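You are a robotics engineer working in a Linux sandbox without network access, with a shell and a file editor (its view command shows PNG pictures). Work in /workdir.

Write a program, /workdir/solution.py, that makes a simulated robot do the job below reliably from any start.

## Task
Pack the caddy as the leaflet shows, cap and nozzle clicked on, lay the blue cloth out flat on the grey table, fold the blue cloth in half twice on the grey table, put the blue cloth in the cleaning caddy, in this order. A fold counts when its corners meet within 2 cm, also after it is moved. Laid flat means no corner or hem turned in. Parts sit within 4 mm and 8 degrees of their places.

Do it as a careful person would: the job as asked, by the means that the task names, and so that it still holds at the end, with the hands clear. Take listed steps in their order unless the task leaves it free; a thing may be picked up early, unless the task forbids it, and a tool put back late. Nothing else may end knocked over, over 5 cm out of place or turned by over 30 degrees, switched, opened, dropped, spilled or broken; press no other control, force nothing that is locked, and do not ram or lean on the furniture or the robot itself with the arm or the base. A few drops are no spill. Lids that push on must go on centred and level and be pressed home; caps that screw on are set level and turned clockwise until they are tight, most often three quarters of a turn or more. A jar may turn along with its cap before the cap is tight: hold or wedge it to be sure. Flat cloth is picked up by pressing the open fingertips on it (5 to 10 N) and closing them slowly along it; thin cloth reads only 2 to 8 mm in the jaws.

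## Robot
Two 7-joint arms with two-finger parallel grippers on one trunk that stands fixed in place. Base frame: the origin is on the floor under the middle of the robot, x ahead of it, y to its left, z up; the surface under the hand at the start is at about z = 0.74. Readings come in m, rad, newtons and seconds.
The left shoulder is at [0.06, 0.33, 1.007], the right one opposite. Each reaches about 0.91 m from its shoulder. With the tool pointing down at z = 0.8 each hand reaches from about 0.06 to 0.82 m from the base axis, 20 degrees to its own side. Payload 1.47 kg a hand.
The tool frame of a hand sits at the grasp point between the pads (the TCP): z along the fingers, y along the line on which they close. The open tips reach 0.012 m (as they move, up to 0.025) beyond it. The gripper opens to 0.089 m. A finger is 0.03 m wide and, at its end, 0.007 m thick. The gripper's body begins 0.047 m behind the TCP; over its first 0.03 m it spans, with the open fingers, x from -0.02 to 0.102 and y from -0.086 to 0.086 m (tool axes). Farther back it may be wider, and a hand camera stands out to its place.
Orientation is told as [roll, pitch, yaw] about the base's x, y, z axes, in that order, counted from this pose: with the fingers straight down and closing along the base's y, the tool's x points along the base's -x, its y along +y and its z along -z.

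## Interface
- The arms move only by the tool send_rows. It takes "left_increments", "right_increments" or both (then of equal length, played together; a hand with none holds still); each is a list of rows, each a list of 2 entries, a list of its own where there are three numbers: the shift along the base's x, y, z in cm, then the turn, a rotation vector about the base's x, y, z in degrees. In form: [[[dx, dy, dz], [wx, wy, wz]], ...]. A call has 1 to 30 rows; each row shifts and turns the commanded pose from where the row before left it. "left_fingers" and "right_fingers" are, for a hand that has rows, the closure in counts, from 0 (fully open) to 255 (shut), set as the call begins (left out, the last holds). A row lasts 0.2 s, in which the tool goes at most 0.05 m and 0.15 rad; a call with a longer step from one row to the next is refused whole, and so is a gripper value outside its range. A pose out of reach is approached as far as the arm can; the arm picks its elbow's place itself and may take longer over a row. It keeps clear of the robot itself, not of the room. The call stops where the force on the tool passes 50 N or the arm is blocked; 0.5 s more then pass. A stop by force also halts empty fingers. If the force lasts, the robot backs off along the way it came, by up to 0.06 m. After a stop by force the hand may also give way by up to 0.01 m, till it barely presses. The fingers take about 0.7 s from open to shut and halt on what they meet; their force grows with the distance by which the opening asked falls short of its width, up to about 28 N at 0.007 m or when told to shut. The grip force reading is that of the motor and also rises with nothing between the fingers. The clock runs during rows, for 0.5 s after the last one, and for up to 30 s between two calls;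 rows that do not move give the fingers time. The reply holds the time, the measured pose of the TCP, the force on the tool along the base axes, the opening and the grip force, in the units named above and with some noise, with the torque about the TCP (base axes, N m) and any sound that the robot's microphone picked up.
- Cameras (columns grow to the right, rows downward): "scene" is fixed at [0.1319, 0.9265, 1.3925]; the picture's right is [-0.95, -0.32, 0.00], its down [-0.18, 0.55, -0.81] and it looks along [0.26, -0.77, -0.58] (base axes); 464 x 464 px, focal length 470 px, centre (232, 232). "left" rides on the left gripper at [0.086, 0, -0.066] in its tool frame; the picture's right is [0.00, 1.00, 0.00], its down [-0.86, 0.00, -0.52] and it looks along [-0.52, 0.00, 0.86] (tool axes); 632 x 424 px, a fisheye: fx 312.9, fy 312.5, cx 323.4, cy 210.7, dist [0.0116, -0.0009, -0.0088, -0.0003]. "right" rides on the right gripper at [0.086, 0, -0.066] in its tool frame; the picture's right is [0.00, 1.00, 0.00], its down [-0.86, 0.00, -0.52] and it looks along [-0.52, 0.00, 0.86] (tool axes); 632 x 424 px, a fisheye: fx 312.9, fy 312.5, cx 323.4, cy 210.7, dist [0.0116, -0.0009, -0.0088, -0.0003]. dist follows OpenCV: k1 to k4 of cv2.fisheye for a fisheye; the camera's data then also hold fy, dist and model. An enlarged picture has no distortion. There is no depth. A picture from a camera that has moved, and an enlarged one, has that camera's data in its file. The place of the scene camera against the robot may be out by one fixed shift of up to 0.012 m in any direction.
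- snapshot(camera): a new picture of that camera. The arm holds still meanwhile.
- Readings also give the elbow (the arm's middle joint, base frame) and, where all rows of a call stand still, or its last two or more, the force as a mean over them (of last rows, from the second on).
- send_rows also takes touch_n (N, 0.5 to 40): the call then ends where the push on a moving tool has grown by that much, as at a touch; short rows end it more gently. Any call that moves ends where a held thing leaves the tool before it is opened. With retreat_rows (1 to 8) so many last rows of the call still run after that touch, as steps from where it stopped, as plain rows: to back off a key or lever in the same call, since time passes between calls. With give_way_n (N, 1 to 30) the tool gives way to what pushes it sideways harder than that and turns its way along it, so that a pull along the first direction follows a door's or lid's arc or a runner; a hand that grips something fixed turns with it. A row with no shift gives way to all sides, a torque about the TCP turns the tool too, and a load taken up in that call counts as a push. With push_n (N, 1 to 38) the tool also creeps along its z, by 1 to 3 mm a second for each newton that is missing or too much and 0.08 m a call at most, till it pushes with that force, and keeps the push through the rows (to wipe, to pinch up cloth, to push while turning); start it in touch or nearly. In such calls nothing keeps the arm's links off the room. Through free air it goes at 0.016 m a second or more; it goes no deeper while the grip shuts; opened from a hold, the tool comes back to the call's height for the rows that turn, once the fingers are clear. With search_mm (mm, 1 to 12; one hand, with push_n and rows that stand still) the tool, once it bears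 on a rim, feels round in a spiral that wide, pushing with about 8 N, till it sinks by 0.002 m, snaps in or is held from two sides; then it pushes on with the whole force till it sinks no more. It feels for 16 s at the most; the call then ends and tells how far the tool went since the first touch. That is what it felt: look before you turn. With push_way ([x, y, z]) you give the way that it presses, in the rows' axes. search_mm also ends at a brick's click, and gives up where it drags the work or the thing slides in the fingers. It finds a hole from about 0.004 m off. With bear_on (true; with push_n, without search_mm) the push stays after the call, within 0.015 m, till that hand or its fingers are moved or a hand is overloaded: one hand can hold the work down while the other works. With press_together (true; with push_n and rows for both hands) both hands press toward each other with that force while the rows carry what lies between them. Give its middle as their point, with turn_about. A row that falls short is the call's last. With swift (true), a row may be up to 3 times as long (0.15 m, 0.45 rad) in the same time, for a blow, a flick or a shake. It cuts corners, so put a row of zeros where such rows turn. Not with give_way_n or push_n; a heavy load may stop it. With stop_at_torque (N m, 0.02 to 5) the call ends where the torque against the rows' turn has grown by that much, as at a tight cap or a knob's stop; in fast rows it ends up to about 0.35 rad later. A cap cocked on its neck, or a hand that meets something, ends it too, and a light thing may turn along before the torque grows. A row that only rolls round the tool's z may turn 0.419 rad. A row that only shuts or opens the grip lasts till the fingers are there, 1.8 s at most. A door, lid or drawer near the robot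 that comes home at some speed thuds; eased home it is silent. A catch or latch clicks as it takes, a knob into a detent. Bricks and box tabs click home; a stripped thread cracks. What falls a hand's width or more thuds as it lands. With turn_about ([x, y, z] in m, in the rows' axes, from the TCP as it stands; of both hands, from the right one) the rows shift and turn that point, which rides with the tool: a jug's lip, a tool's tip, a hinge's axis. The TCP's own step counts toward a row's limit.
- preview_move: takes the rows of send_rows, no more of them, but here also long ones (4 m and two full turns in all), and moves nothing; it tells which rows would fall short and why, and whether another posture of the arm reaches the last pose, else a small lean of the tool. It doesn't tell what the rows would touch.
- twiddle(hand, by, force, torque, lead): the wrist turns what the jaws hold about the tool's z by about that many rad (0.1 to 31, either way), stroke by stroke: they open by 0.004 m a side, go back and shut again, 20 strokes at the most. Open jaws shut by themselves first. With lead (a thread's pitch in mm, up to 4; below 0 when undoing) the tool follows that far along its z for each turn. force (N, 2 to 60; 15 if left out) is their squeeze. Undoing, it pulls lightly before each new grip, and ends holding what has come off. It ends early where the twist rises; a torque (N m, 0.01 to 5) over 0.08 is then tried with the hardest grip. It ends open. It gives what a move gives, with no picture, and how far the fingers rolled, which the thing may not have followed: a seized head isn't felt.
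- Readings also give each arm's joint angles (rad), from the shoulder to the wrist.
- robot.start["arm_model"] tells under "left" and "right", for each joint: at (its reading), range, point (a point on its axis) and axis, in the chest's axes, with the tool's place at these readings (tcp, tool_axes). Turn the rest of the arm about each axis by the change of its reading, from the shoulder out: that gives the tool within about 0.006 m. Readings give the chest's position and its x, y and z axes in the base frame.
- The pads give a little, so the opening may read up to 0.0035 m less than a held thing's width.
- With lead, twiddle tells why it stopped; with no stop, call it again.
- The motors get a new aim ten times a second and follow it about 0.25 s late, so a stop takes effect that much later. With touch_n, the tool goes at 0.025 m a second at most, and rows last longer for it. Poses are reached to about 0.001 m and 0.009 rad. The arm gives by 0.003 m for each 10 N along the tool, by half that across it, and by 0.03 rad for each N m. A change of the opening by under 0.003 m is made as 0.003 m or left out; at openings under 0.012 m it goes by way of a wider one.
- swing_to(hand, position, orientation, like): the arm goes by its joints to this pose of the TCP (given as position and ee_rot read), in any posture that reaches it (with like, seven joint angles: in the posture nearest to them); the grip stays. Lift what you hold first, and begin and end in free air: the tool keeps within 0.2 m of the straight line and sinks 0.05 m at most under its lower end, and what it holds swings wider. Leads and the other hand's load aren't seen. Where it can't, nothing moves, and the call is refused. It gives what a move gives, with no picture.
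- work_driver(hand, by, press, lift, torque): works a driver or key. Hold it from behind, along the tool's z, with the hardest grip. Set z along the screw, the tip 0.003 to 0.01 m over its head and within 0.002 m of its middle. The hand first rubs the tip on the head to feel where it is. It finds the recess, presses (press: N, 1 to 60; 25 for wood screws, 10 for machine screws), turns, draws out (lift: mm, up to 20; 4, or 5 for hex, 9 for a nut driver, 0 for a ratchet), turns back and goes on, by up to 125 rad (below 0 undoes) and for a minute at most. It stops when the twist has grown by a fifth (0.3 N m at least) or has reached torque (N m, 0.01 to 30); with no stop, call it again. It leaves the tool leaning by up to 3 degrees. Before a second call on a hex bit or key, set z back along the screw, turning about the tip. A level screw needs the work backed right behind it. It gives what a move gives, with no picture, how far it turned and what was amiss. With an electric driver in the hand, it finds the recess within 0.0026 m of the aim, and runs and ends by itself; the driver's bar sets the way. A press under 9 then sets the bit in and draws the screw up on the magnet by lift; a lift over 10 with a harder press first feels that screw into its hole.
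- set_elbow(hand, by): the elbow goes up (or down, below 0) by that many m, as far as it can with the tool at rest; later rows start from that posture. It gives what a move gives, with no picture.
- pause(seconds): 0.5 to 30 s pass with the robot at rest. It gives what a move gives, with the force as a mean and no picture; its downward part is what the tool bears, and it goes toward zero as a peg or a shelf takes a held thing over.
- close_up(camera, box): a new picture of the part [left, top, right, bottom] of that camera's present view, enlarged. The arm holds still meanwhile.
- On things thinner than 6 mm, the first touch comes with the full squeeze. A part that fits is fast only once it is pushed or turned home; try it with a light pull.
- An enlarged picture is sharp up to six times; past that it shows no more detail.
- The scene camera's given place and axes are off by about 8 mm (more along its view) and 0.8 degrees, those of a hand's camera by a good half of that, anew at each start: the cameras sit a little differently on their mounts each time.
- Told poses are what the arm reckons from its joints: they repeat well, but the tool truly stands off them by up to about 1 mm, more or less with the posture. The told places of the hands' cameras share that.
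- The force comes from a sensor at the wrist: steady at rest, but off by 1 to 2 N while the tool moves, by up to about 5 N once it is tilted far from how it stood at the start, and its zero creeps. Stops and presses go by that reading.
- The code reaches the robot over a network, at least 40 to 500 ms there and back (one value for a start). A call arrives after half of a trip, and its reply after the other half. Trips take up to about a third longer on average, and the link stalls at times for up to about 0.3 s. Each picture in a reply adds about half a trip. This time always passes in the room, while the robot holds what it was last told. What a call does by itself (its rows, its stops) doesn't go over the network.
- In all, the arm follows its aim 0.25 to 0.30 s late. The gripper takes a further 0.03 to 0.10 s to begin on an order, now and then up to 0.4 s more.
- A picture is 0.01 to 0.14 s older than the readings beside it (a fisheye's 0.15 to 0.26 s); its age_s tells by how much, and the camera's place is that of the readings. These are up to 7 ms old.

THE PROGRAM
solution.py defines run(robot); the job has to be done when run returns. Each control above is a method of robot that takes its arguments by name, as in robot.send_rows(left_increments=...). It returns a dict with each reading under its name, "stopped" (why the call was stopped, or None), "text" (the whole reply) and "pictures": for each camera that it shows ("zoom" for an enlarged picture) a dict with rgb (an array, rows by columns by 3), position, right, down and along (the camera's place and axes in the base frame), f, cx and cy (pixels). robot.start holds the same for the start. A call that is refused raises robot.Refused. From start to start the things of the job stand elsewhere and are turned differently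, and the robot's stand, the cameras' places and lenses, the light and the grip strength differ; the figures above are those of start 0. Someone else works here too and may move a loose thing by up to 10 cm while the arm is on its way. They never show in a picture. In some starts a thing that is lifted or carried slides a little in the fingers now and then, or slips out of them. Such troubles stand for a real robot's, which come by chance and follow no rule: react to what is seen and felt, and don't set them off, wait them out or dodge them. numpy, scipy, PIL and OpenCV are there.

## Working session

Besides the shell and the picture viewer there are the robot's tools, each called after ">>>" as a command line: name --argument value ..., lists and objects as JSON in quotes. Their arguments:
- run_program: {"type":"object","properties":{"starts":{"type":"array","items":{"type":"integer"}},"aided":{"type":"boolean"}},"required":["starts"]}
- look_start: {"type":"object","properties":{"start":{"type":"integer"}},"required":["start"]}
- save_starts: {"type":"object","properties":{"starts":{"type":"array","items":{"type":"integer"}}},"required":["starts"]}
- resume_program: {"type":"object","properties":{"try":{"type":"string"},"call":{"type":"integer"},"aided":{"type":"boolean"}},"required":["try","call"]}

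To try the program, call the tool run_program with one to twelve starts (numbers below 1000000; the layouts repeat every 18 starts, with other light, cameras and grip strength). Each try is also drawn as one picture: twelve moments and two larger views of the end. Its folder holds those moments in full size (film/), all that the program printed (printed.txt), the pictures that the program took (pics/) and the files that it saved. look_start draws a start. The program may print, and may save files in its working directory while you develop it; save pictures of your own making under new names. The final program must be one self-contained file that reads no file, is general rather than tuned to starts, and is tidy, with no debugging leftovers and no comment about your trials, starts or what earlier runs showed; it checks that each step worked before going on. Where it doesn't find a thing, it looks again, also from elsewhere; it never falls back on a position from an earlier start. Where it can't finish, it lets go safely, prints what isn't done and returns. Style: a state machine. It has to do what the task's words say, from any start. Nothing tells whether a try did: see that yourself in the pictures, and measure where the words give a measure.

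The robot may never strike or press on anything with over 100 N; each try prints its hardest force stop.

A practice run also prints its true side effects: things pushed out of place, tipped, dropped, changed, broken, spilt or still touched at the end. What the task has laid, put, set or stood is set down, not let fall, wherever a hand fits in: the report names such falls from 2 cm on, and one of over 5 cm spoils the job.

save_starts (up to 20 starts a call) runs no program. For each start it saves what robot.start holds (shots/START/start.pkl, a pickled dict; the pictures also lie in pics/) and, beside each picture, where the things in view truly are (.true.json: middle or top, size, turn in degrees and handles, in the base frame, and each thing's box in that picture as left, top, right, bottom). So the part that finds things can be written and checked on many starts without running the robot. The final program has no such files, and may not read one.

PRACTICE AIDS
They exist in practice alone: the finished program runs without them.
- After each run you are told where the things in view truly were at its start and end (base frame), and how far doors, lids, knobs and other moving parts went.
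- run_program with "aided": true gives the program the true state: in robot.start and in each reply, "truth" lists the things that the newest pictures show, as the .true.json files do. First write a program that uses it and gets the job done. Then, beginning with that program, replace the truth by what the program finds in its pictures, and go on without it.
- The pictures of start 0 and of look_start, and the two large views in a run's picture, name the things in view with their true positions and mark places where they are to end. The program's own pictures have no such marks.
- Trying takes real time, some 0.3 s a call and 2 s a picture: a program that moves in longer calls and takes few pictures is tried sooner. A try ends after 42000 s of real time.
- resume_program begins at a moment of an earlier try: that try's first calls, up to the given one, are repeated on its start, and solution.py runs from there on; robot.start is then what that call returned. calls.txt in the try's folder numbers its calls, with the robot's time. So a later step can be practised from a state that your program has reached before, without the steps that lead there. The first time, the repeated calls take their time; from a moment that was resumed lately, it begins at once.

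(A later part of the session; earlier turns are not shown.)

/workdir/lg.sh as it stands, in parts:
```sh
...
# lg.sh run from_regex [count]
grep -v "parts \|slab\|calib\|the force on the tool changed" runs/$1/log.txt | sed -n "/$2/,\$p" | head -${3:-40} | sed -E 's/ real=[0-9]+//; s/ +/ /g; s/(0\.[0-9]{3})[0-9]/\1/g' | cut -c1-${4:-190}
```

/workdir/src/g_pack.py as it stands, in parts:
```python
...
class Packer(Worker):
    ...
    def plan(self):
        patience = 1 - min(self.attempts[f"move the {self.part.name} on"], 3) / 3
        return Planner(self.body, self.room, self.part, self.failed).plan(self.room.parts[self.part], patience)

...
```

View /workdir/v/a.png

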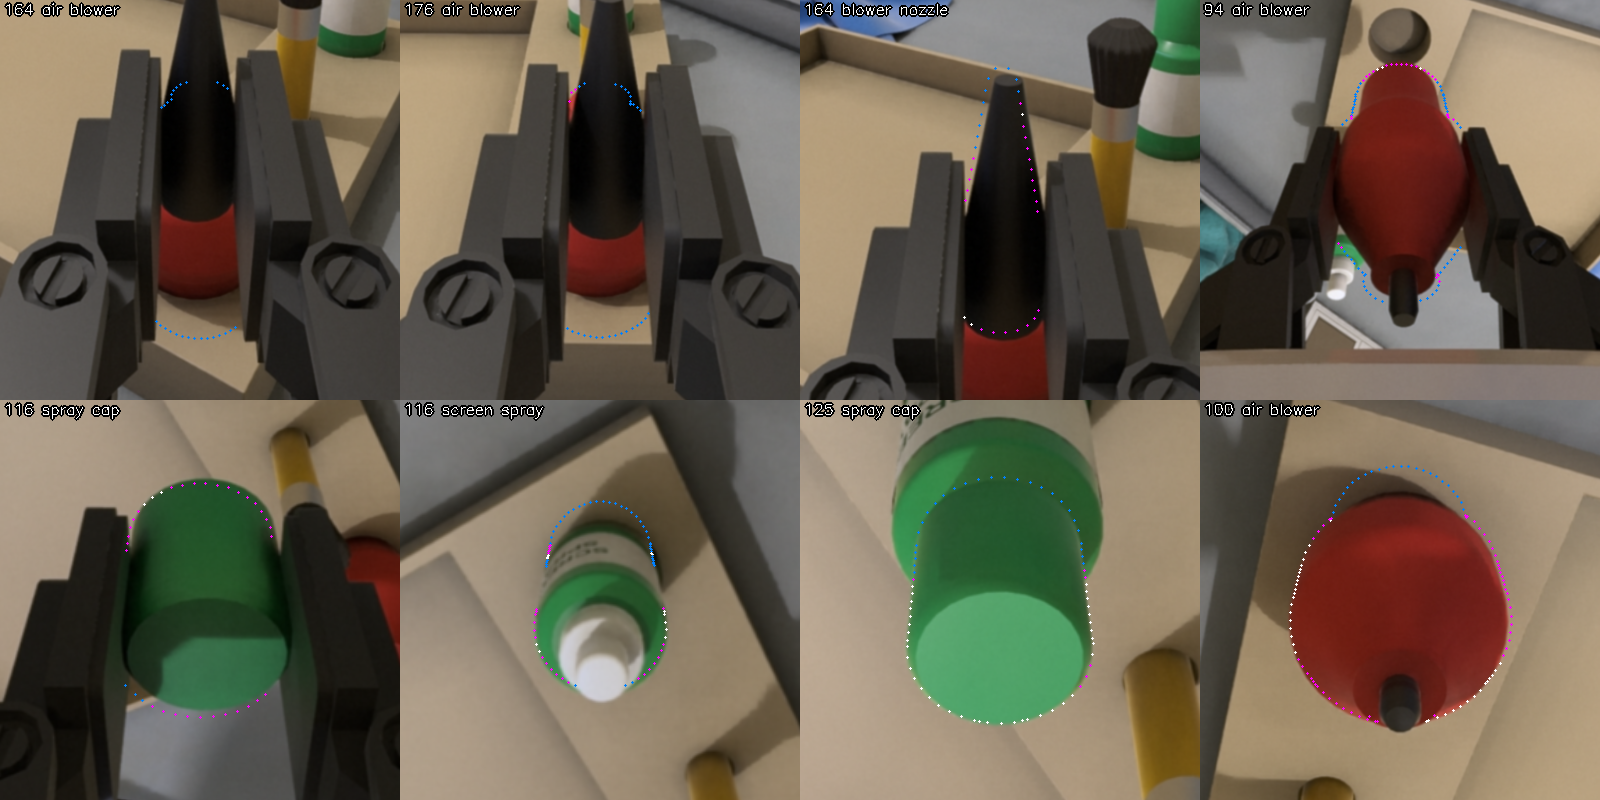

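```bash
cd /workdir; python3 - <<'E'
import re,glob
for f in sorted(glob.glob('runs/022_*/log.txt'),key=lambda f:int(re.search(r'start(\d+)',f).group(1))):
    out=[]; plan=''
    for l in open(f):
        if 'FIND_PART blower' in l: break
        if l.startswith('      plan'): plan=l.split()[1:]
        m=re.match(r'#\d+ t=([\d.]+) real=\d+ (\w+) (\w*)',l)
        if m:
            s=m.group(2); t=m.group(1)
            if s=='GRASP_PART': out.append('\n   %s t%s %s %s ln%s>%s'%(m.group(3),t,plan[0][0],plan[1],plan[4][2:],plan[9][2:]))
            elif s in('REACH_FOR_PART',): out.append('r')
            elif s in('SET_PART_DOWN','PART_DROPPED','REPLAN_CARRY','MAKE_ROOM'): out.append(s)
        if 'held nominal' in l:
            e=re.findall(r'ERR\[([^\]]*)\]',l); sc=re.search(r'fit \w+ s([\d.]+)',l).group(1); out.append('nom[%s] fit%s[%s]%s'%(' '.join(e[0].split()),sc,' '.join(e[1].split()),l.split('dang')[1].strip()) if len(e)>1 else 'held?')
        if 'hole ERR' in l: out.append('hole'+' '.join(l.split('ERR')[1].split()))
        if l.startswith('      down'): out.append('dn'+l.split()[1])
        if l.startswith('      press'): out.append('P'+l.split()[1])
        if 'seated' in l: out.append('S'+l.split()[1][0]+l.split()[3])
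        if 'see None' in l: out.append('NONE')
        if 'NO PLAN' in l: out.append('NOPLAN')
        if 'change_posture' in l: out.append('CP')
        if 'NOT ARR' in l: out.append('NOTARR')
        if 'heard' in l: out.append(l.split('heard:')[1].strip()[:10])
    print(f[9:16],' '.join(out))
E
```

```text
start0/ r 
   spray t27.2 r g70/52 ln-20>70 nom[1.1 0.8 4.5] fit0.43[0.8 0.5 3.7]0.1 hole[-1. 0.8 0. ] dn27.7 P8 STs0.79 r 
   brush t81.5 r g38/54 ln35>38 nom[1. 3.5 2.8] fit0.48[0.2 0.5 3.6]0.2 hole[-1.3 0.3 -0. ] dn28.4 P8 STs0.68
start1/ r 
   spray t28.9 l g70/52 ln-20>70 nom[-0.4 0.4 -1.4] fit0.67[0. -0.5 -1.7]0.2 hole[ 0.1 -0.4 -0.1] dn-1.4 STs0.79 r CP 
   brush t74.8 r g38/54 ln37>38 nom[0.2 -0.7 -0.] fit0.00[0.2 -0.7 -0.]0.0 hole[-0.7 -1.3 -0. ] dn22.6 P8 STs0.64
start2/ r 
   spray t28.2 r g40/60 ln39>40 nom[-0.6 0.5 -0.] fit0.83[-0.4 0.7 -1.2]0.0 hole[-0.8 -0.1 -0.1] dn-1.4 STs0.96 r 
   brush t68.7 r g38/54 ln37>38 nom[-0.1 -0.1 -0.3] fit0.00[-0.1 -0.1 -0.3]0.0 hole[-0.3 0.4 -0.1] dn-0.5 STs0.61
start3/ r 
   spray t29.6 r g0/66 ln0>0 nom[-0.6 -1.4 0.2] fit0.63[-0.3 -0.9 -1.5]0.6 hole[-0.7 -1.3 -0.1] dn-1.3 STs0.85 r r 
   brush t76.0 r g38/54 ln38>38 NOTARR PART_DROPPED r 
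   brush t102.6 r g72/60 ln-15>72 nom[0. -0.2 1.7] fit0.56[0.7 0.4 2.5]1.0 hole[-0.5 -0.1 -0.1] dn25.2 P8 STs0.73
start4/ r NONE r NONE r NOPLAN r NONE r 
   spray t89.2 l g0/66 ln0>0 SET_PART_DOWN dn0.1 r 
   spray t117.9 r g0/66 ln0>0 nom[1.6 -0.1 0.2] fit0.64[0.9 0.2 -0.3]0.3 hole[1.4 0.8 0. ] dn-0.6 STs0.85 r 
   brush t158.5 l g38/54 ln37>38 nom[-1. 0.2 3.] fit0.00[-1. 0.2 3.]0.0 hole[ 0.5 0.6 -0.1] dn3.2 P5 STs0.66
start5/ r 
   spray t29.1 l g70/52 ln-20>70 nom[-0.9 0. -1.3] fit0.66[-0.6 -0.4 -1.4]0.5 hole[ 1.1 1. -0. ] dn-1.0 STs0.76 r 
   brush t68.3 l g38/54 ln35>38 nom[2.1 2.5 2.3] fit0.00[2.1 2.5 2.3]0.0 hole[ 1.4 1.4 -0.1] dn27.3 P8 STs0.65
start6/ r 
   spray t27.9 l g0/66 ln0>0 SET_PART_DOWN dn0.1 r 
   spray t56.9 r g0/66 ln0>0 nom[-0.9 -0.1 0.1] fit0.87[-0.6 0.2 -1.7]0.4 hole[0.5 0.6 0. ] dn-1.2 STs0.81 r 
   brush t97.7 r g38/54 ln38>38 nom[-1.2 -0.9 -0.3] fit0.38[0.2 0.4 -1.9]2.9 hole[-0.1 -1. -0.1] dn0.2 STs0.56
start7/ r 
   spray t29.1 l g40/60 ln40>40 nom[0.8 0.6 -0.3] fit0.74[1.1 0.6 -0.8]0.8 hole[ 1.7 -1.2 -0. ] dn22.0 P8 STs0.92 r r 
   brush t106.7 r g50/58 ln50>50 nom[0.2 -0.7 -0.3] fit0.61[0.1 -0.1 -0.1]0.3 hole[ 1.5 -1.3 -0. ] dn23.1 P8 STs0.46
start8/ r 
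   spray t31.7 r g0/66 ln0>0 nom[2.1 1.9 -0.3] fit0.83[1.4 1.7 -2.1]0.4 hole[ 1.8 3.5 -0. ] dn-1.3 STs0.79 r r 
   brush t81.3 r g38/54 ln38>38 nom[1.9 2. -0.1] fit0.83[1.6 1.6 1.7]1.3 hole[2.7 2.9 0.1] dn1.4 STs0.64
start9/ r NONE r NOPLAN r 
   spray t46.2 r g0/66 ln0>0 nom[0.2 -0.5 0.2] fit0.62[-0. 0. -1.]0.4 hole[ 1.1 -0.7 -0.2] dn-1.0 STs0.85 r 
   brush t81.1 l g38/54 ln38>38 CP nom[0. -0.6 1.] fit0.89[0.4 -1.1 2.2]0.5 hole[ 1.4 -2.1 0. ] dn1.6 P5 STs0.72
start10 r NOPLAN MAKE_ROOM r 
   spray t56.5 l g-90/50 ln0>0 SET_PART_DOWN dn0.2 r 
   spray t83.2 l g70/52 ln-20>70 CP nom[-0.7 0.4 -0.1] fit0.73[-1. -0.5 -0.9]0.0 hole[-0.2 -0.9 0.1] dn-1.3 STs0.77 r 
   brush t129.3 r g38/54 ln37>38 nom[-0.6 -0. -0.5] fit0.48[-0.4 -0.3 0.1]0.3 hole[-1.7 -1.1 -0.1] dn-0.4 STs0.66
start11 r NOPLAN NOPLAN MAKE_ROOM r 
   spray t36.8 l g70/52 ln-20>70 nom[-0.1 -0.5 -2.1] fit0.70[-0.5 -1.5 -2.2]0.2 hole[-1.1 0. -0.1] dn-2.0 STs0.85 r 
   brush t77.1 r g38/54 ln37>38 nom[0.6 0.8 0.5] fit0.00[0.6 0.8 0.5]0.0 hole[-1.2 0. -0.1] dn0.1 STs0.75
```

```bash
cd /workdir; for s in 4 9 10 11; do echo "== $s"; grep -v "calib\|the force on the tool changed" runs/022_start$s/log.txt | sed -n '2,/GRASP_PART/p' | sed -E 's/ real=[0-9]+//; s/ +/ /g; s/\[[-0-9. ]+\] t/t/g; s/\| [lr] \[.*//; s/ERR//g; s/\.[0-9]+( |\])/\1/g' | cut -c1-230 | head -22; done
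```

```text
== 4
 slab tan True [ 0 -0 0 ] 151 0.96
 slab wood True [0 0 0] 86 0.89
 parts blower s0 t82 [ 2 0 -0. ] T83 | nozzle s0 t100 [ 0 -0 -0] T100
 parts blower s0 t82 [-2 0 -0. ] T83 | nozzle s0 t100 [-0 -0 -0] T100 | cap s0 t90 [-0 -0 -0] T90 | spray s0 t90 [-196 87. -52] T0 | brush s0 t0 [-4 1 0. ] T0
#10 t=11 NEXT_PART 
#10 t=11 REACH_FOR_PART spray 
 plan left g70/52 3.04: az29 ln-20 c1 o45 > az270 ln70 c0 o56 FINAL
 see None
#14 t=26 FIND_PART spray 
 slab wood True [0 0 0 ] 266 0.85
 parts blower s0 t82 [-1 0 -0. ] T83 | nozzle s0 t100 [121. -12 -0] T100 | cap s0 t90 [-0 -1 -0] T90 | spray s0 t90 [-232 107 -52] T0 | brush s0 t0 [-4 1 0. ] T0
#16 t=31 REACH_FOR_PART spray 
 plan left g70/52 1.32: az90 ln-20 c0 o56 > az270 ln70 c0 o56 FINAL
 see None
#19 t=42 FIND_PART spray 
 slab wood True [0 0 0 ] 86 0.88
 parts blower s0 t82 [-1 0 -0. ] T83 | nozzle s0 t100 [120 -12 -0] T100 | cap s0 t90 [-0 -1 -0] T90 | spray s0 t90 [-233 27 -52] T0 | brush s0 t0 [-4 1 0. ] T0
#21 t=50 REACH_FOR_PART spray 
 plan NO PLAN
 see spray s0 t90 [-255 101 -52] T0
 plan left g70/52 2.19: az113 ln-19 c0 o45 > az270 ln70 c0 o56 FINAL
#23 t=61 REACH_FOR_PART spray 
== 9
 slab tan True [ 0 -0 0] 75 0.96
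 slab wood True [0 0 0 ] 107 0.94
 parts cap s0 t90 [ 1 2 -0] T90 | blower s0 t82 [ 0 -1 -0. ] T83 | nozzle s0 t100 [-2 13 -8] T72 | brush s0 t0 [1 4 0. ] T0 | spray s0 t90 [126 -31 -52] T0
 parts cap s0 t90 [ 0 0 -0] T90 | blower s0 t82 [-0. 1 -0. ] T83 | nozzle s0 t100 [ 3 2 -8] T72 | brush s0 t0 [-4 -2. 0. ] T0 | spray s0 t90 [123 -41 -52] T0
#10 t=9 NEXT_PART 
#10 t=9 REACH_FOR_PART spray 
 plan left g90/50 4.17: az0 ln0 c2 o45 > az0 ln0 c0 o56 @0.44,-0.18
 see None
#14 t=23 FIND_PART spray 
 slab wood True [0 0 0 ] 107 0.94
 parts cap s0 t90 [ 1 -2. -0] T90 | blower s0 t82 [ 0 -0 -0. ] T83 | nozzle s0 t100 [ 3 -0. -8] T72 | brush s0 t0 [-3 -3 0. ] T0 | spray s0 t90 [124 -44 -52] T0
#16 t=26 REACH_FOR_PART spray 
 plan NO PLAN
 see spray s0 t0 [0 0 0] T0
 plan right g0/66 0.47: az60 ln0 c0 o56 > az330 ln0 c0 o56 FINAL
#18 t=32 REACH_FOR_PART spray 
 plan right g0/66 0.47: az60 ln0 c0 o56 > az330 ln0 c0 o56 FINAL
 see spray s0 t0 [0. 0 0] T0
 plan right g0/66 0.26: az59 ln0 c0 o56 > az330 ln0 c0 o56 FINAL
#22 t=46 GRASP_PART spray 
== 10
 slab tan True [ 0 -0 0 ] 4 1.00
 slab wood True [0 0 0 ] 72 0.96
 parts blower s0 t82 [ 1 1. -0. ] T83 | cap s0 t90 [-149 -32 -1] T180 | spray s0 t90 [-5 1 0] T90 | nozzle s0 t100 [ 2 2 -0] T100 | brush s0 t0 [-1 -0 0. ] T0
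 parts blower s0 t82 [ 1 1 -0. ] T83 | cap s0 t180 [1 3. 0. ] T180 | spray s0 t90 [-0 -1 0] T90 | nozzle s0 t100 [ 1 4 -0] T100 | brush s0 t0 [-14 -42 -5. ] T0
#10 t=12 NEXT_PART 
#10 t=12 REACH_FOR_PART spray 
 plan left g-90/50 2.19: az345 ln0 c0 o56 > az360 ln0 c0 o56 @0.55,-0.16
 see spray s0 t95 [ 64 -21. 0] T90
 plan NO PLAN
#13 t=28 MAKE_ROOM spray 
#17 t=42 FIND_PART spray 
 slab wood True [0 0 0 ] 77 0.88
 parts blower s0 t82 [ 0 1 -0. ] T83 | cap s0 t0 [0 2 0. ] T180 | spray s0 t90 [-1 -1 0] T90 | nozzle s0 t100 [114 -38 -0] T100 | brush s0 t0 [-0 -2 0. ] T0
#19 t=48 REACH_FOR_PART spray 
 plan left g-90/50 2.22: az345 ln0 c0 o56 > az360 ln0 c0 o56 @0.54,-0.14
 see spray s0 t90 [-0 -0 0] T90
 plan left g-90/50 2.19: az341 ln0 c0 o56 > az360 ln0 c0 o56 @0.54,-0.14
#21 t=56 GRASP_PART spray 
== 11
 slab tan True [ 0 -0 0] 334 1.00
 slab wood True [0 0 0 ] 99 0.96
 parts blower s0 t82 [-0 -0 -0. ] T83 | spray s0 t90 [3. 0 0] T90 | cap s0 t90 [310 18 -0] T90 | nozzle s0 t100 [46 51. -0] T100 | brush s0 t0 [-3 1 0. ] T0
 parts blower s0 t82 [-1 1 -0. ] T83 | spray s0 t90 [1 1 0] T90 | cap s0 t90 [314 13 -0] T90 | nozzle s0 t100 [241 -8 -18] T100 | brush s0 t0 [-4 -0 0. ] T0
#10 t=9 NEXT_PART 
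#10 t=9 REACH_FOR_PART spray 
 plan NO PLAN
 see spray s0 t90 [-1 -0 0] T90
 plan NO PLAN
#13 t=25 MAKE_ROOM spray 
#13 t=25 FIND_PART spray 
 slab wood True [0 0 0 ] 99 0.96
 parts blower s0 t82 [-0 -0 -0. ] T83 | spray s0 t90 [-17 73 0] T90 | cap s0 t90 [309 30 -0] T90 | nozzle s0 t100 [188 91 -0] T100 | brush s0 t88 [ 58 76 -51] T0
#15 t=28 REACH_FOR_PART spray 
 plan left g70/52 0.78: az285 ln-20 c0 o56 > az255 ln70 c0 o56 FINAL
 see spray s0 t90 [-0 1 0] T90
 plan left g70/52 0.68: az278 ln-20 c0 o56 > az255 ln70 c0 o56 FINAL
#17 t=36 GRASP_PART spray 
```

```bash
cd /workdir; ls; wc -l src/*.py exp/*.py; cat mkp.sh
```

```text
__pycache__
exp
lg.sh
mk.sh
mkp.sh
mkx.sh
mont.py
pics
runs
s2.sh
s3.sh
shots
solution.py
src
start0
summ.sh
t
tab.py
v
   256 src/a_base.py
   247 src/a_old.py
   221 src/b_sight.py
   373 src/c_parts.py
    14 src/camx.py
   137 src/d_room.py
    40 src/dev.py
    51 src/dev2.py
   176 src/e_plan.py
   436 src/g_pack.py
    57 src/xlib.py
    30 exp/d1.py
    25 exp/e1.py
    10 exp/e10.py
    10 exp/e11.py
    33 exp/e2.py
    71 exp/e3.py
    81 exp/e4.py
    18 exp/e5.py
   104 exp/e6.py
   113 exp/e7.py
    54 exp/e8.py
    54 exp/e9.py
    73 exp/lib10.py
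    95 exp/lib11.py
   100 exp/lib8.py
     5 exp/p1.py
    12 exp/r1.py
    11 exp/r2.py
    10 exp/r3.py
    18 exp/r4.py
    28 exp/rlib.py
  2963 total
#!/bin/bash
cd /workdir; cat src/a_base.py src/b_*.py src/c_parts.py src/d_room.py src/e_*.py src/f_*.py src/g_*.py src/h_*.py src/dev.py src/dev2.py "$@" 2>/dev/null > solution.py; python3 -m py_compile solution.py
```

```bash
cd /workdir; cat src/a_base.py
```

```text
from collections import Counter
from dataclasses import dataclass, replace
from functools import cached_property
from itertools import product

import cv2
import numpy as np
from scipy.optimize import least_squares
from scipy.spatial.transform import Rotation

HANDS = ("left", "right")
UP = np.array([0.0, 0.0, 1.0])
TOOL_DOWN = np.diag([-1.0, 1.0, -1.0])
FULL_GAP = 0.0887
TABLE, BOARD_TOP, CADDY_TOP, HOLE_FLOOR = 0.74, 0.758, 0.769, 0.745
NEAR_EDGE, FAR_EDGE = 0.2, 0.78


# ---------------------------------------------------------------- geometry

def unit(v):
    v = np.asarray(v, float)
    return v / np.maximum(np.linalg.norm(v, axis=-1, keepdims=True), 1e-12)


def turn(rotvec):
    return cv2.Rodrigues(np.asarray(rotvec, float))[0]


def rotvec(matrix):
    return Rotation.from_matrix(matrix).as_rotvec()


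def angle(a, b):
    return float(np.arccos(np.clip(unit(a) @ unit(b), -1.0, 1.0)))


def heading(azimuth):
    return np.array([np.cos(azimuth), np.sin(azimuth), 0.0])


def azimuth_of(v):
    return float(np.arctan2(v[1], v[0]))


def at_height(point, z):
    return np.array([point[0], point[1], z])


def tool_axes(camera_side, lean=0.0):
    """Fingers down with the camera towards that azimuth; a positive lean lifts the camera."""
    x = heading(camera_side)
    return np.column_stack([x, np.cross(-UP, x), -UP]) @ turn([0.0, lean, 0.0])


def tip_length(gap):
    """How far the fingertips reach beyond the TCP at that opening."""
    return float(np.sqrt(0.055 ** 2 - (gap / 2 - 0.008) ** 2) - 0.0289)


def other(hand):
    return "left" if hand == "right" else "right"


# ---------------------------------------------------------------- the arms

class Arm:
    """Kinematics of one arm, from the model that the robot hands out; it works on many poses at once."""

    def __init__(self, start, hand):
        model = start["arm_model"][hand]
        chest, axes = np.array(start["chest position"]), np.array(start["chest axes"])
        self.zero = np.array(model["at"])
        self.points = np.array(model["point"]) @ axes + chest
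        self.axes = unit(np.array(model["axis"]) @ axes)
        self.skews = np.cross(np.eye(3), self.axes[:, None])
        self.tcp = np.array(model["tcp"]) @ axes + chest
        self.tool = Rotation.from_matrix((np.array(model["tool_axes"]) @ axes).T).as_matrix()
        self.shoulder = self.points[0]
        self.low, self.high = np.array(model["range"]).T
        self.low[[3, 5]], self.high[5] = (0.7, -1.2), 2.7

    def forward(self, q):
        R, t = np.tile(np.eye(3), (len(q), 1, 1)), np.zeros((len(q), 3))
        points, axes = np.empty((2, len(q), 7, 3))
        for i, skew in enumerate(self.skews):
            points[:, i], axes[:, i] = R @ self.points[i] + t, R @ self.axes[i]
            by = (q[:, i] - self.zero[i])[:, None, None]
            R = R @ (np.eye(3) + np.sin(by) * skew + (1 - np.cos(by)) * skew @ skew)
            t = points[:, i] - R @ self.points[i]
        return R @ self.tcp + t, R @ self.tool, points, axes

    def postures(self, p, R):
        """Joint angles for poses, with the elbow up and the wrist bent down; not a number where out of reach."""
        away = p - 0.25 * R[..., 2] - self.shoulder
        q = np.tile([0.0, 0.0, 0.0, 1.9, 0.0, 1.24, 0.0], (len(p), 1))
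        q[:, 0] = np.arctan2(away[:, 1], away[:, 0])
        _, tool, _, axes = self.forward(q)
        across = unit(R[..., 1] - R[:, 2:, 1] * (R[..., 2] - UP) / np.minimum(R[:, 2:, 2] - 1, -0.1))
        q[:, 6] = np.arctan2((np.cross(tool[..., 1], across) * axes[:, 6]).sum(1), (tool[..., 1] * across).sum(1))
        todo = np.flatnonzero(np.linalg.norm(away, axis=1) < 0.73)
        solved = np.zeros(len(p), bool)
        for _ in range(20):
            if not len(todo):
                break
            tcp, tool, points, axes = self.forward(q[todo])
            error = np.c_[p[todo] - tcp, 0.25 * rotvec(R[todo] @ tool.transpose(0, 2, 1)), -0.05 * q[todo, 2]]
            J = np.dstack([np.cross(axes, tcp[:, None] - points), 0.25 * axes, 0 * axes[..., :1]])
            J[:, 2, 6] = 0.05
            step = np.linalg.solve(J @ J.transpose(0, 2, 1) + 2e-4 * np.eye(7), J @ error[..., None])[..., 0]
            q[todo] += step * np.minimum(1.0, 0.6 / (np.abs(step).max(1, keepdims=True) + 1e-9))
            q[:, :6] = np.clip(q[:, :6], self.low[:6], self.high[:6])
            solved[todo] = np.abs(error[:, :6]).max(1) < 5e-4
            todo = todo[~solved[todo]]
        q[:, 6] = (q[:, 6] + np.pi) % (2 * np.pi) - np.pi
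        return np.where(solved[:, None], q, np.nan)

    def posture(self, p, R):
        return self.postures(np.array([p], float), np.array([R]))[0]

    def track(self, q, path):
        """The postures that the arm passes through on rows, where it always moves its joints as little as it can."""
        postures = [q]
        for (p, R), share in product(path, (0.5, 1.0)):
            tcp, tool, points, axes = (a[0] for a in self.forward(postures[-1][None]))
            J = np.c_[np.cross(axes, tcp - points), axes]
            error = share * np.r_[p - tcp, rotvec(R @ tool.T)]
            postures.append(postures[-1] + J @ np.linalg.solve(J.T @ J + 1e-4 * np.eye(6), error))
        return np.array(postures)

    def elbow(self, q):
        return self.forward(q[None])[2][0, 3]

    def slack(self, q):
        """Room left in the tightest joint, in rad; below zero where the pose can't be held."""
        return np.nan_to_num(np.minimum(q - self.low, self.high - q).min(-1), nan=-1.0)


class Body:
    """Moves the two arms and keeps the newest readings."""

    STEP, TURN = 0.048, 0.145

    def __init__(self, robot):
        self.robot = robot
        self.reading = robot.start
        self.arms = {hand: Arm(robot.start, hand) for hand in HANDS}

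    def call(self, name, **arguments):
        reply = getattr(self.robot, name)(**arguments)
        if "left_position" in reply:
            self.reading = reply
        return reply

    def pose(self, hand):
        R = Rotation.from_euler("xyz", self.reading[hand + "_ee_rot"]).as_matrix() @ TOOL_DOWN
        return np.array(self.reading[hand + "_position"]), R

    def at(self, hand):
        return np.array(self.reading[hand + "_position"])

    def joints(self, hand):
        return np.array(self.reading[hand + "_joint angles"])

    def gap(self, hand):
        return self.reading[hand + "_finger_gap"]

    def force(self, hand):
        return np.array(self.reading[hand + "_force"])

    def follow(self, paths, gaps=None, **options):
        """Plays lists of poses, a row each; gaps sets the jaws' openings as it begins."""
        count = max(len(path) for path in paths.values())
        rows = {}
        for hand, path in paths.items():
            poses = [self.pose(hand)] + list(path) + [path[-1]] * (count - len(path))
            rows[hand] = [[(100 * (b[0] - a[0])).tolist(), np.degrees(rotvec(b[1] @ a[1].T)).tolist()]
                          for a, b in zip(poses, poses[1:])]
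        for first in range(0, count, 30):
            arguments = {hand + "_increments": rows[hand][first:first + 30] for hand in rows}
            for hand, gap in (gaps or {}).items():
                arguments[hand + "_fingers"] = int(np.clip(round(255 * (1 - gap / FULL_GAP)), 0, 255))
            reply = self.call("send_rows", **arguments, **options)
            if reply["stopped"]:
                break
        return reply

    def line(self, start, end, count):
        swing = rotvec(end[1] @ start[1].T)
        return [(start[0] + s * (end[0] - start[0]), turn(s * swing) @ start[1])
                for s in np.arange(1, count + 1) / count]

    def rows_needed(self, start, end, step):
        return max(1, int(np.ceil(max(np.linalg.norm(end[0] - start[0]) / step,
                                      np.linalg.norm(rotvec(end[1] @ start[1].T)) / self.TURN))))

    def through(self, routes, step=STEP):
        """Rows along straight legs through the given poses, the hands keeping pace leg by leg."""
        paths = {hand: [] for hand in routes}
        last = {hand: self.pose(hand) for hand in routes}
        for leg in range(max(len(route) for route in routes.values())):
            ends = {hand: route[min(leg, len(route) - 1)] for hand, route in routes.items()}
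            ends = {hand: (np.asarray(p, float), last[hand][1] if R is None else R) for hand, (p, R) in ends.items()}
            count = max(self.rows_needed(last[hand], ends[hand], step) for hand in routes)
            for hand in routes:
                paths[hand] += self.line(last[hand], ends[hand], count)
            last = ends
        return paths

    def rows_along(self, hand, poses, step=STEP):
        """Rows at an even pace along a chain of poses, keeping its sharp corners."""
        poses = [self.pose(hand)] + poses
        path, kept = [], poses[0]
        for pose, after in zip(poses[1:], poses[2:] + [None]):
            straight = after is not None and angle(pose[0] - kept[0], after[0] - pose[0]) < 0.5
            if not (straight and self.rows_needed(kept, after, step) == 1) and not np.allclose(pose[0], kept[0], atol=1e-6):
                path, kept = path + self.line(kept, pose, self.rows_needed(kept, pose, step)), pose
        return path

    def move(self, hand, p, R=None, gap=None, step=STEP, **options):
        return self.follow(self.through({hand: [(p, R)]}, step), None if gap is None else {hand: gap}, **options)

    def still(self, hands, rows, gaps=None, **options):
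        return self.follow({hand: [self.pose(hand)] * rows for hand in hands}, gaps, **options)

    def way_round(self, hand, p, R, pieces=10):
        """Poses on the way to a pose that keep the joints off their stops."""
        arm, now = self.arms[hand], self.joints(hand)
        goal = arm.posture(p, R)
        if np.isnan(goal[0]):
            return self.line(self.pose(hand), (p, R), pieces)
        shares = np.arange(pieces + 1)[:, None] / pieces
        places, turns, _, _ = arm.forward(now + shares * (goal - now))
        places[:, 2] = self.at(hand)[2] + shares[:, 0] * (p[2] - self.at(hand)[2])
        return list(zip(places[1:-1], turns[1:-1])) + [(p, R)]

    def keeps_posture(self, hand, path):
        """Whether those rows leave the elbow up and the joints off their stops."""
        arm = self.arms[hand]
        passed, usual = arm.track(self.joints(hand), path), arm.posture(*path[-1])
        return np.isnan(usual[0]) or (np.abs(passed[4:, [0, 6]]).max(initial=0) < arm.high[0] - 0.02
                                      and arm.slack(passed[-1]) > min(0.15, arm.slack(usual) - 0.08)
                                      and arm.elbow(passed[-1])[2] > arm.elbow(usual)[2] - 0.1)

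    def swing(self, hand, p, R):
        """Goes by the joints into the usual posture for a pose, and tells whether the robot would."""
        like, orientation = self.arms[hand].posture(p, R), Rotation.from_matrix(R @ TOOL_DOWN).as_euler("xyz")
        try:
            return not np.isnan(like[0]) and not self.call("swing_to", hand=hand, position=np.asarray(p).tolist(),
                                                           orientation=orientation.tolist(), like=like.tolist())["stopped"]
        except self.robot.Refused:
            return False

    def is_at(self, hand, p, R, within=0.003):
        now, turned = self.pose(hand)
        return np.linalg.norm(now - p) < within and np.linalg.norm(rotvec(R @ turned.T)) < 12 * within
```

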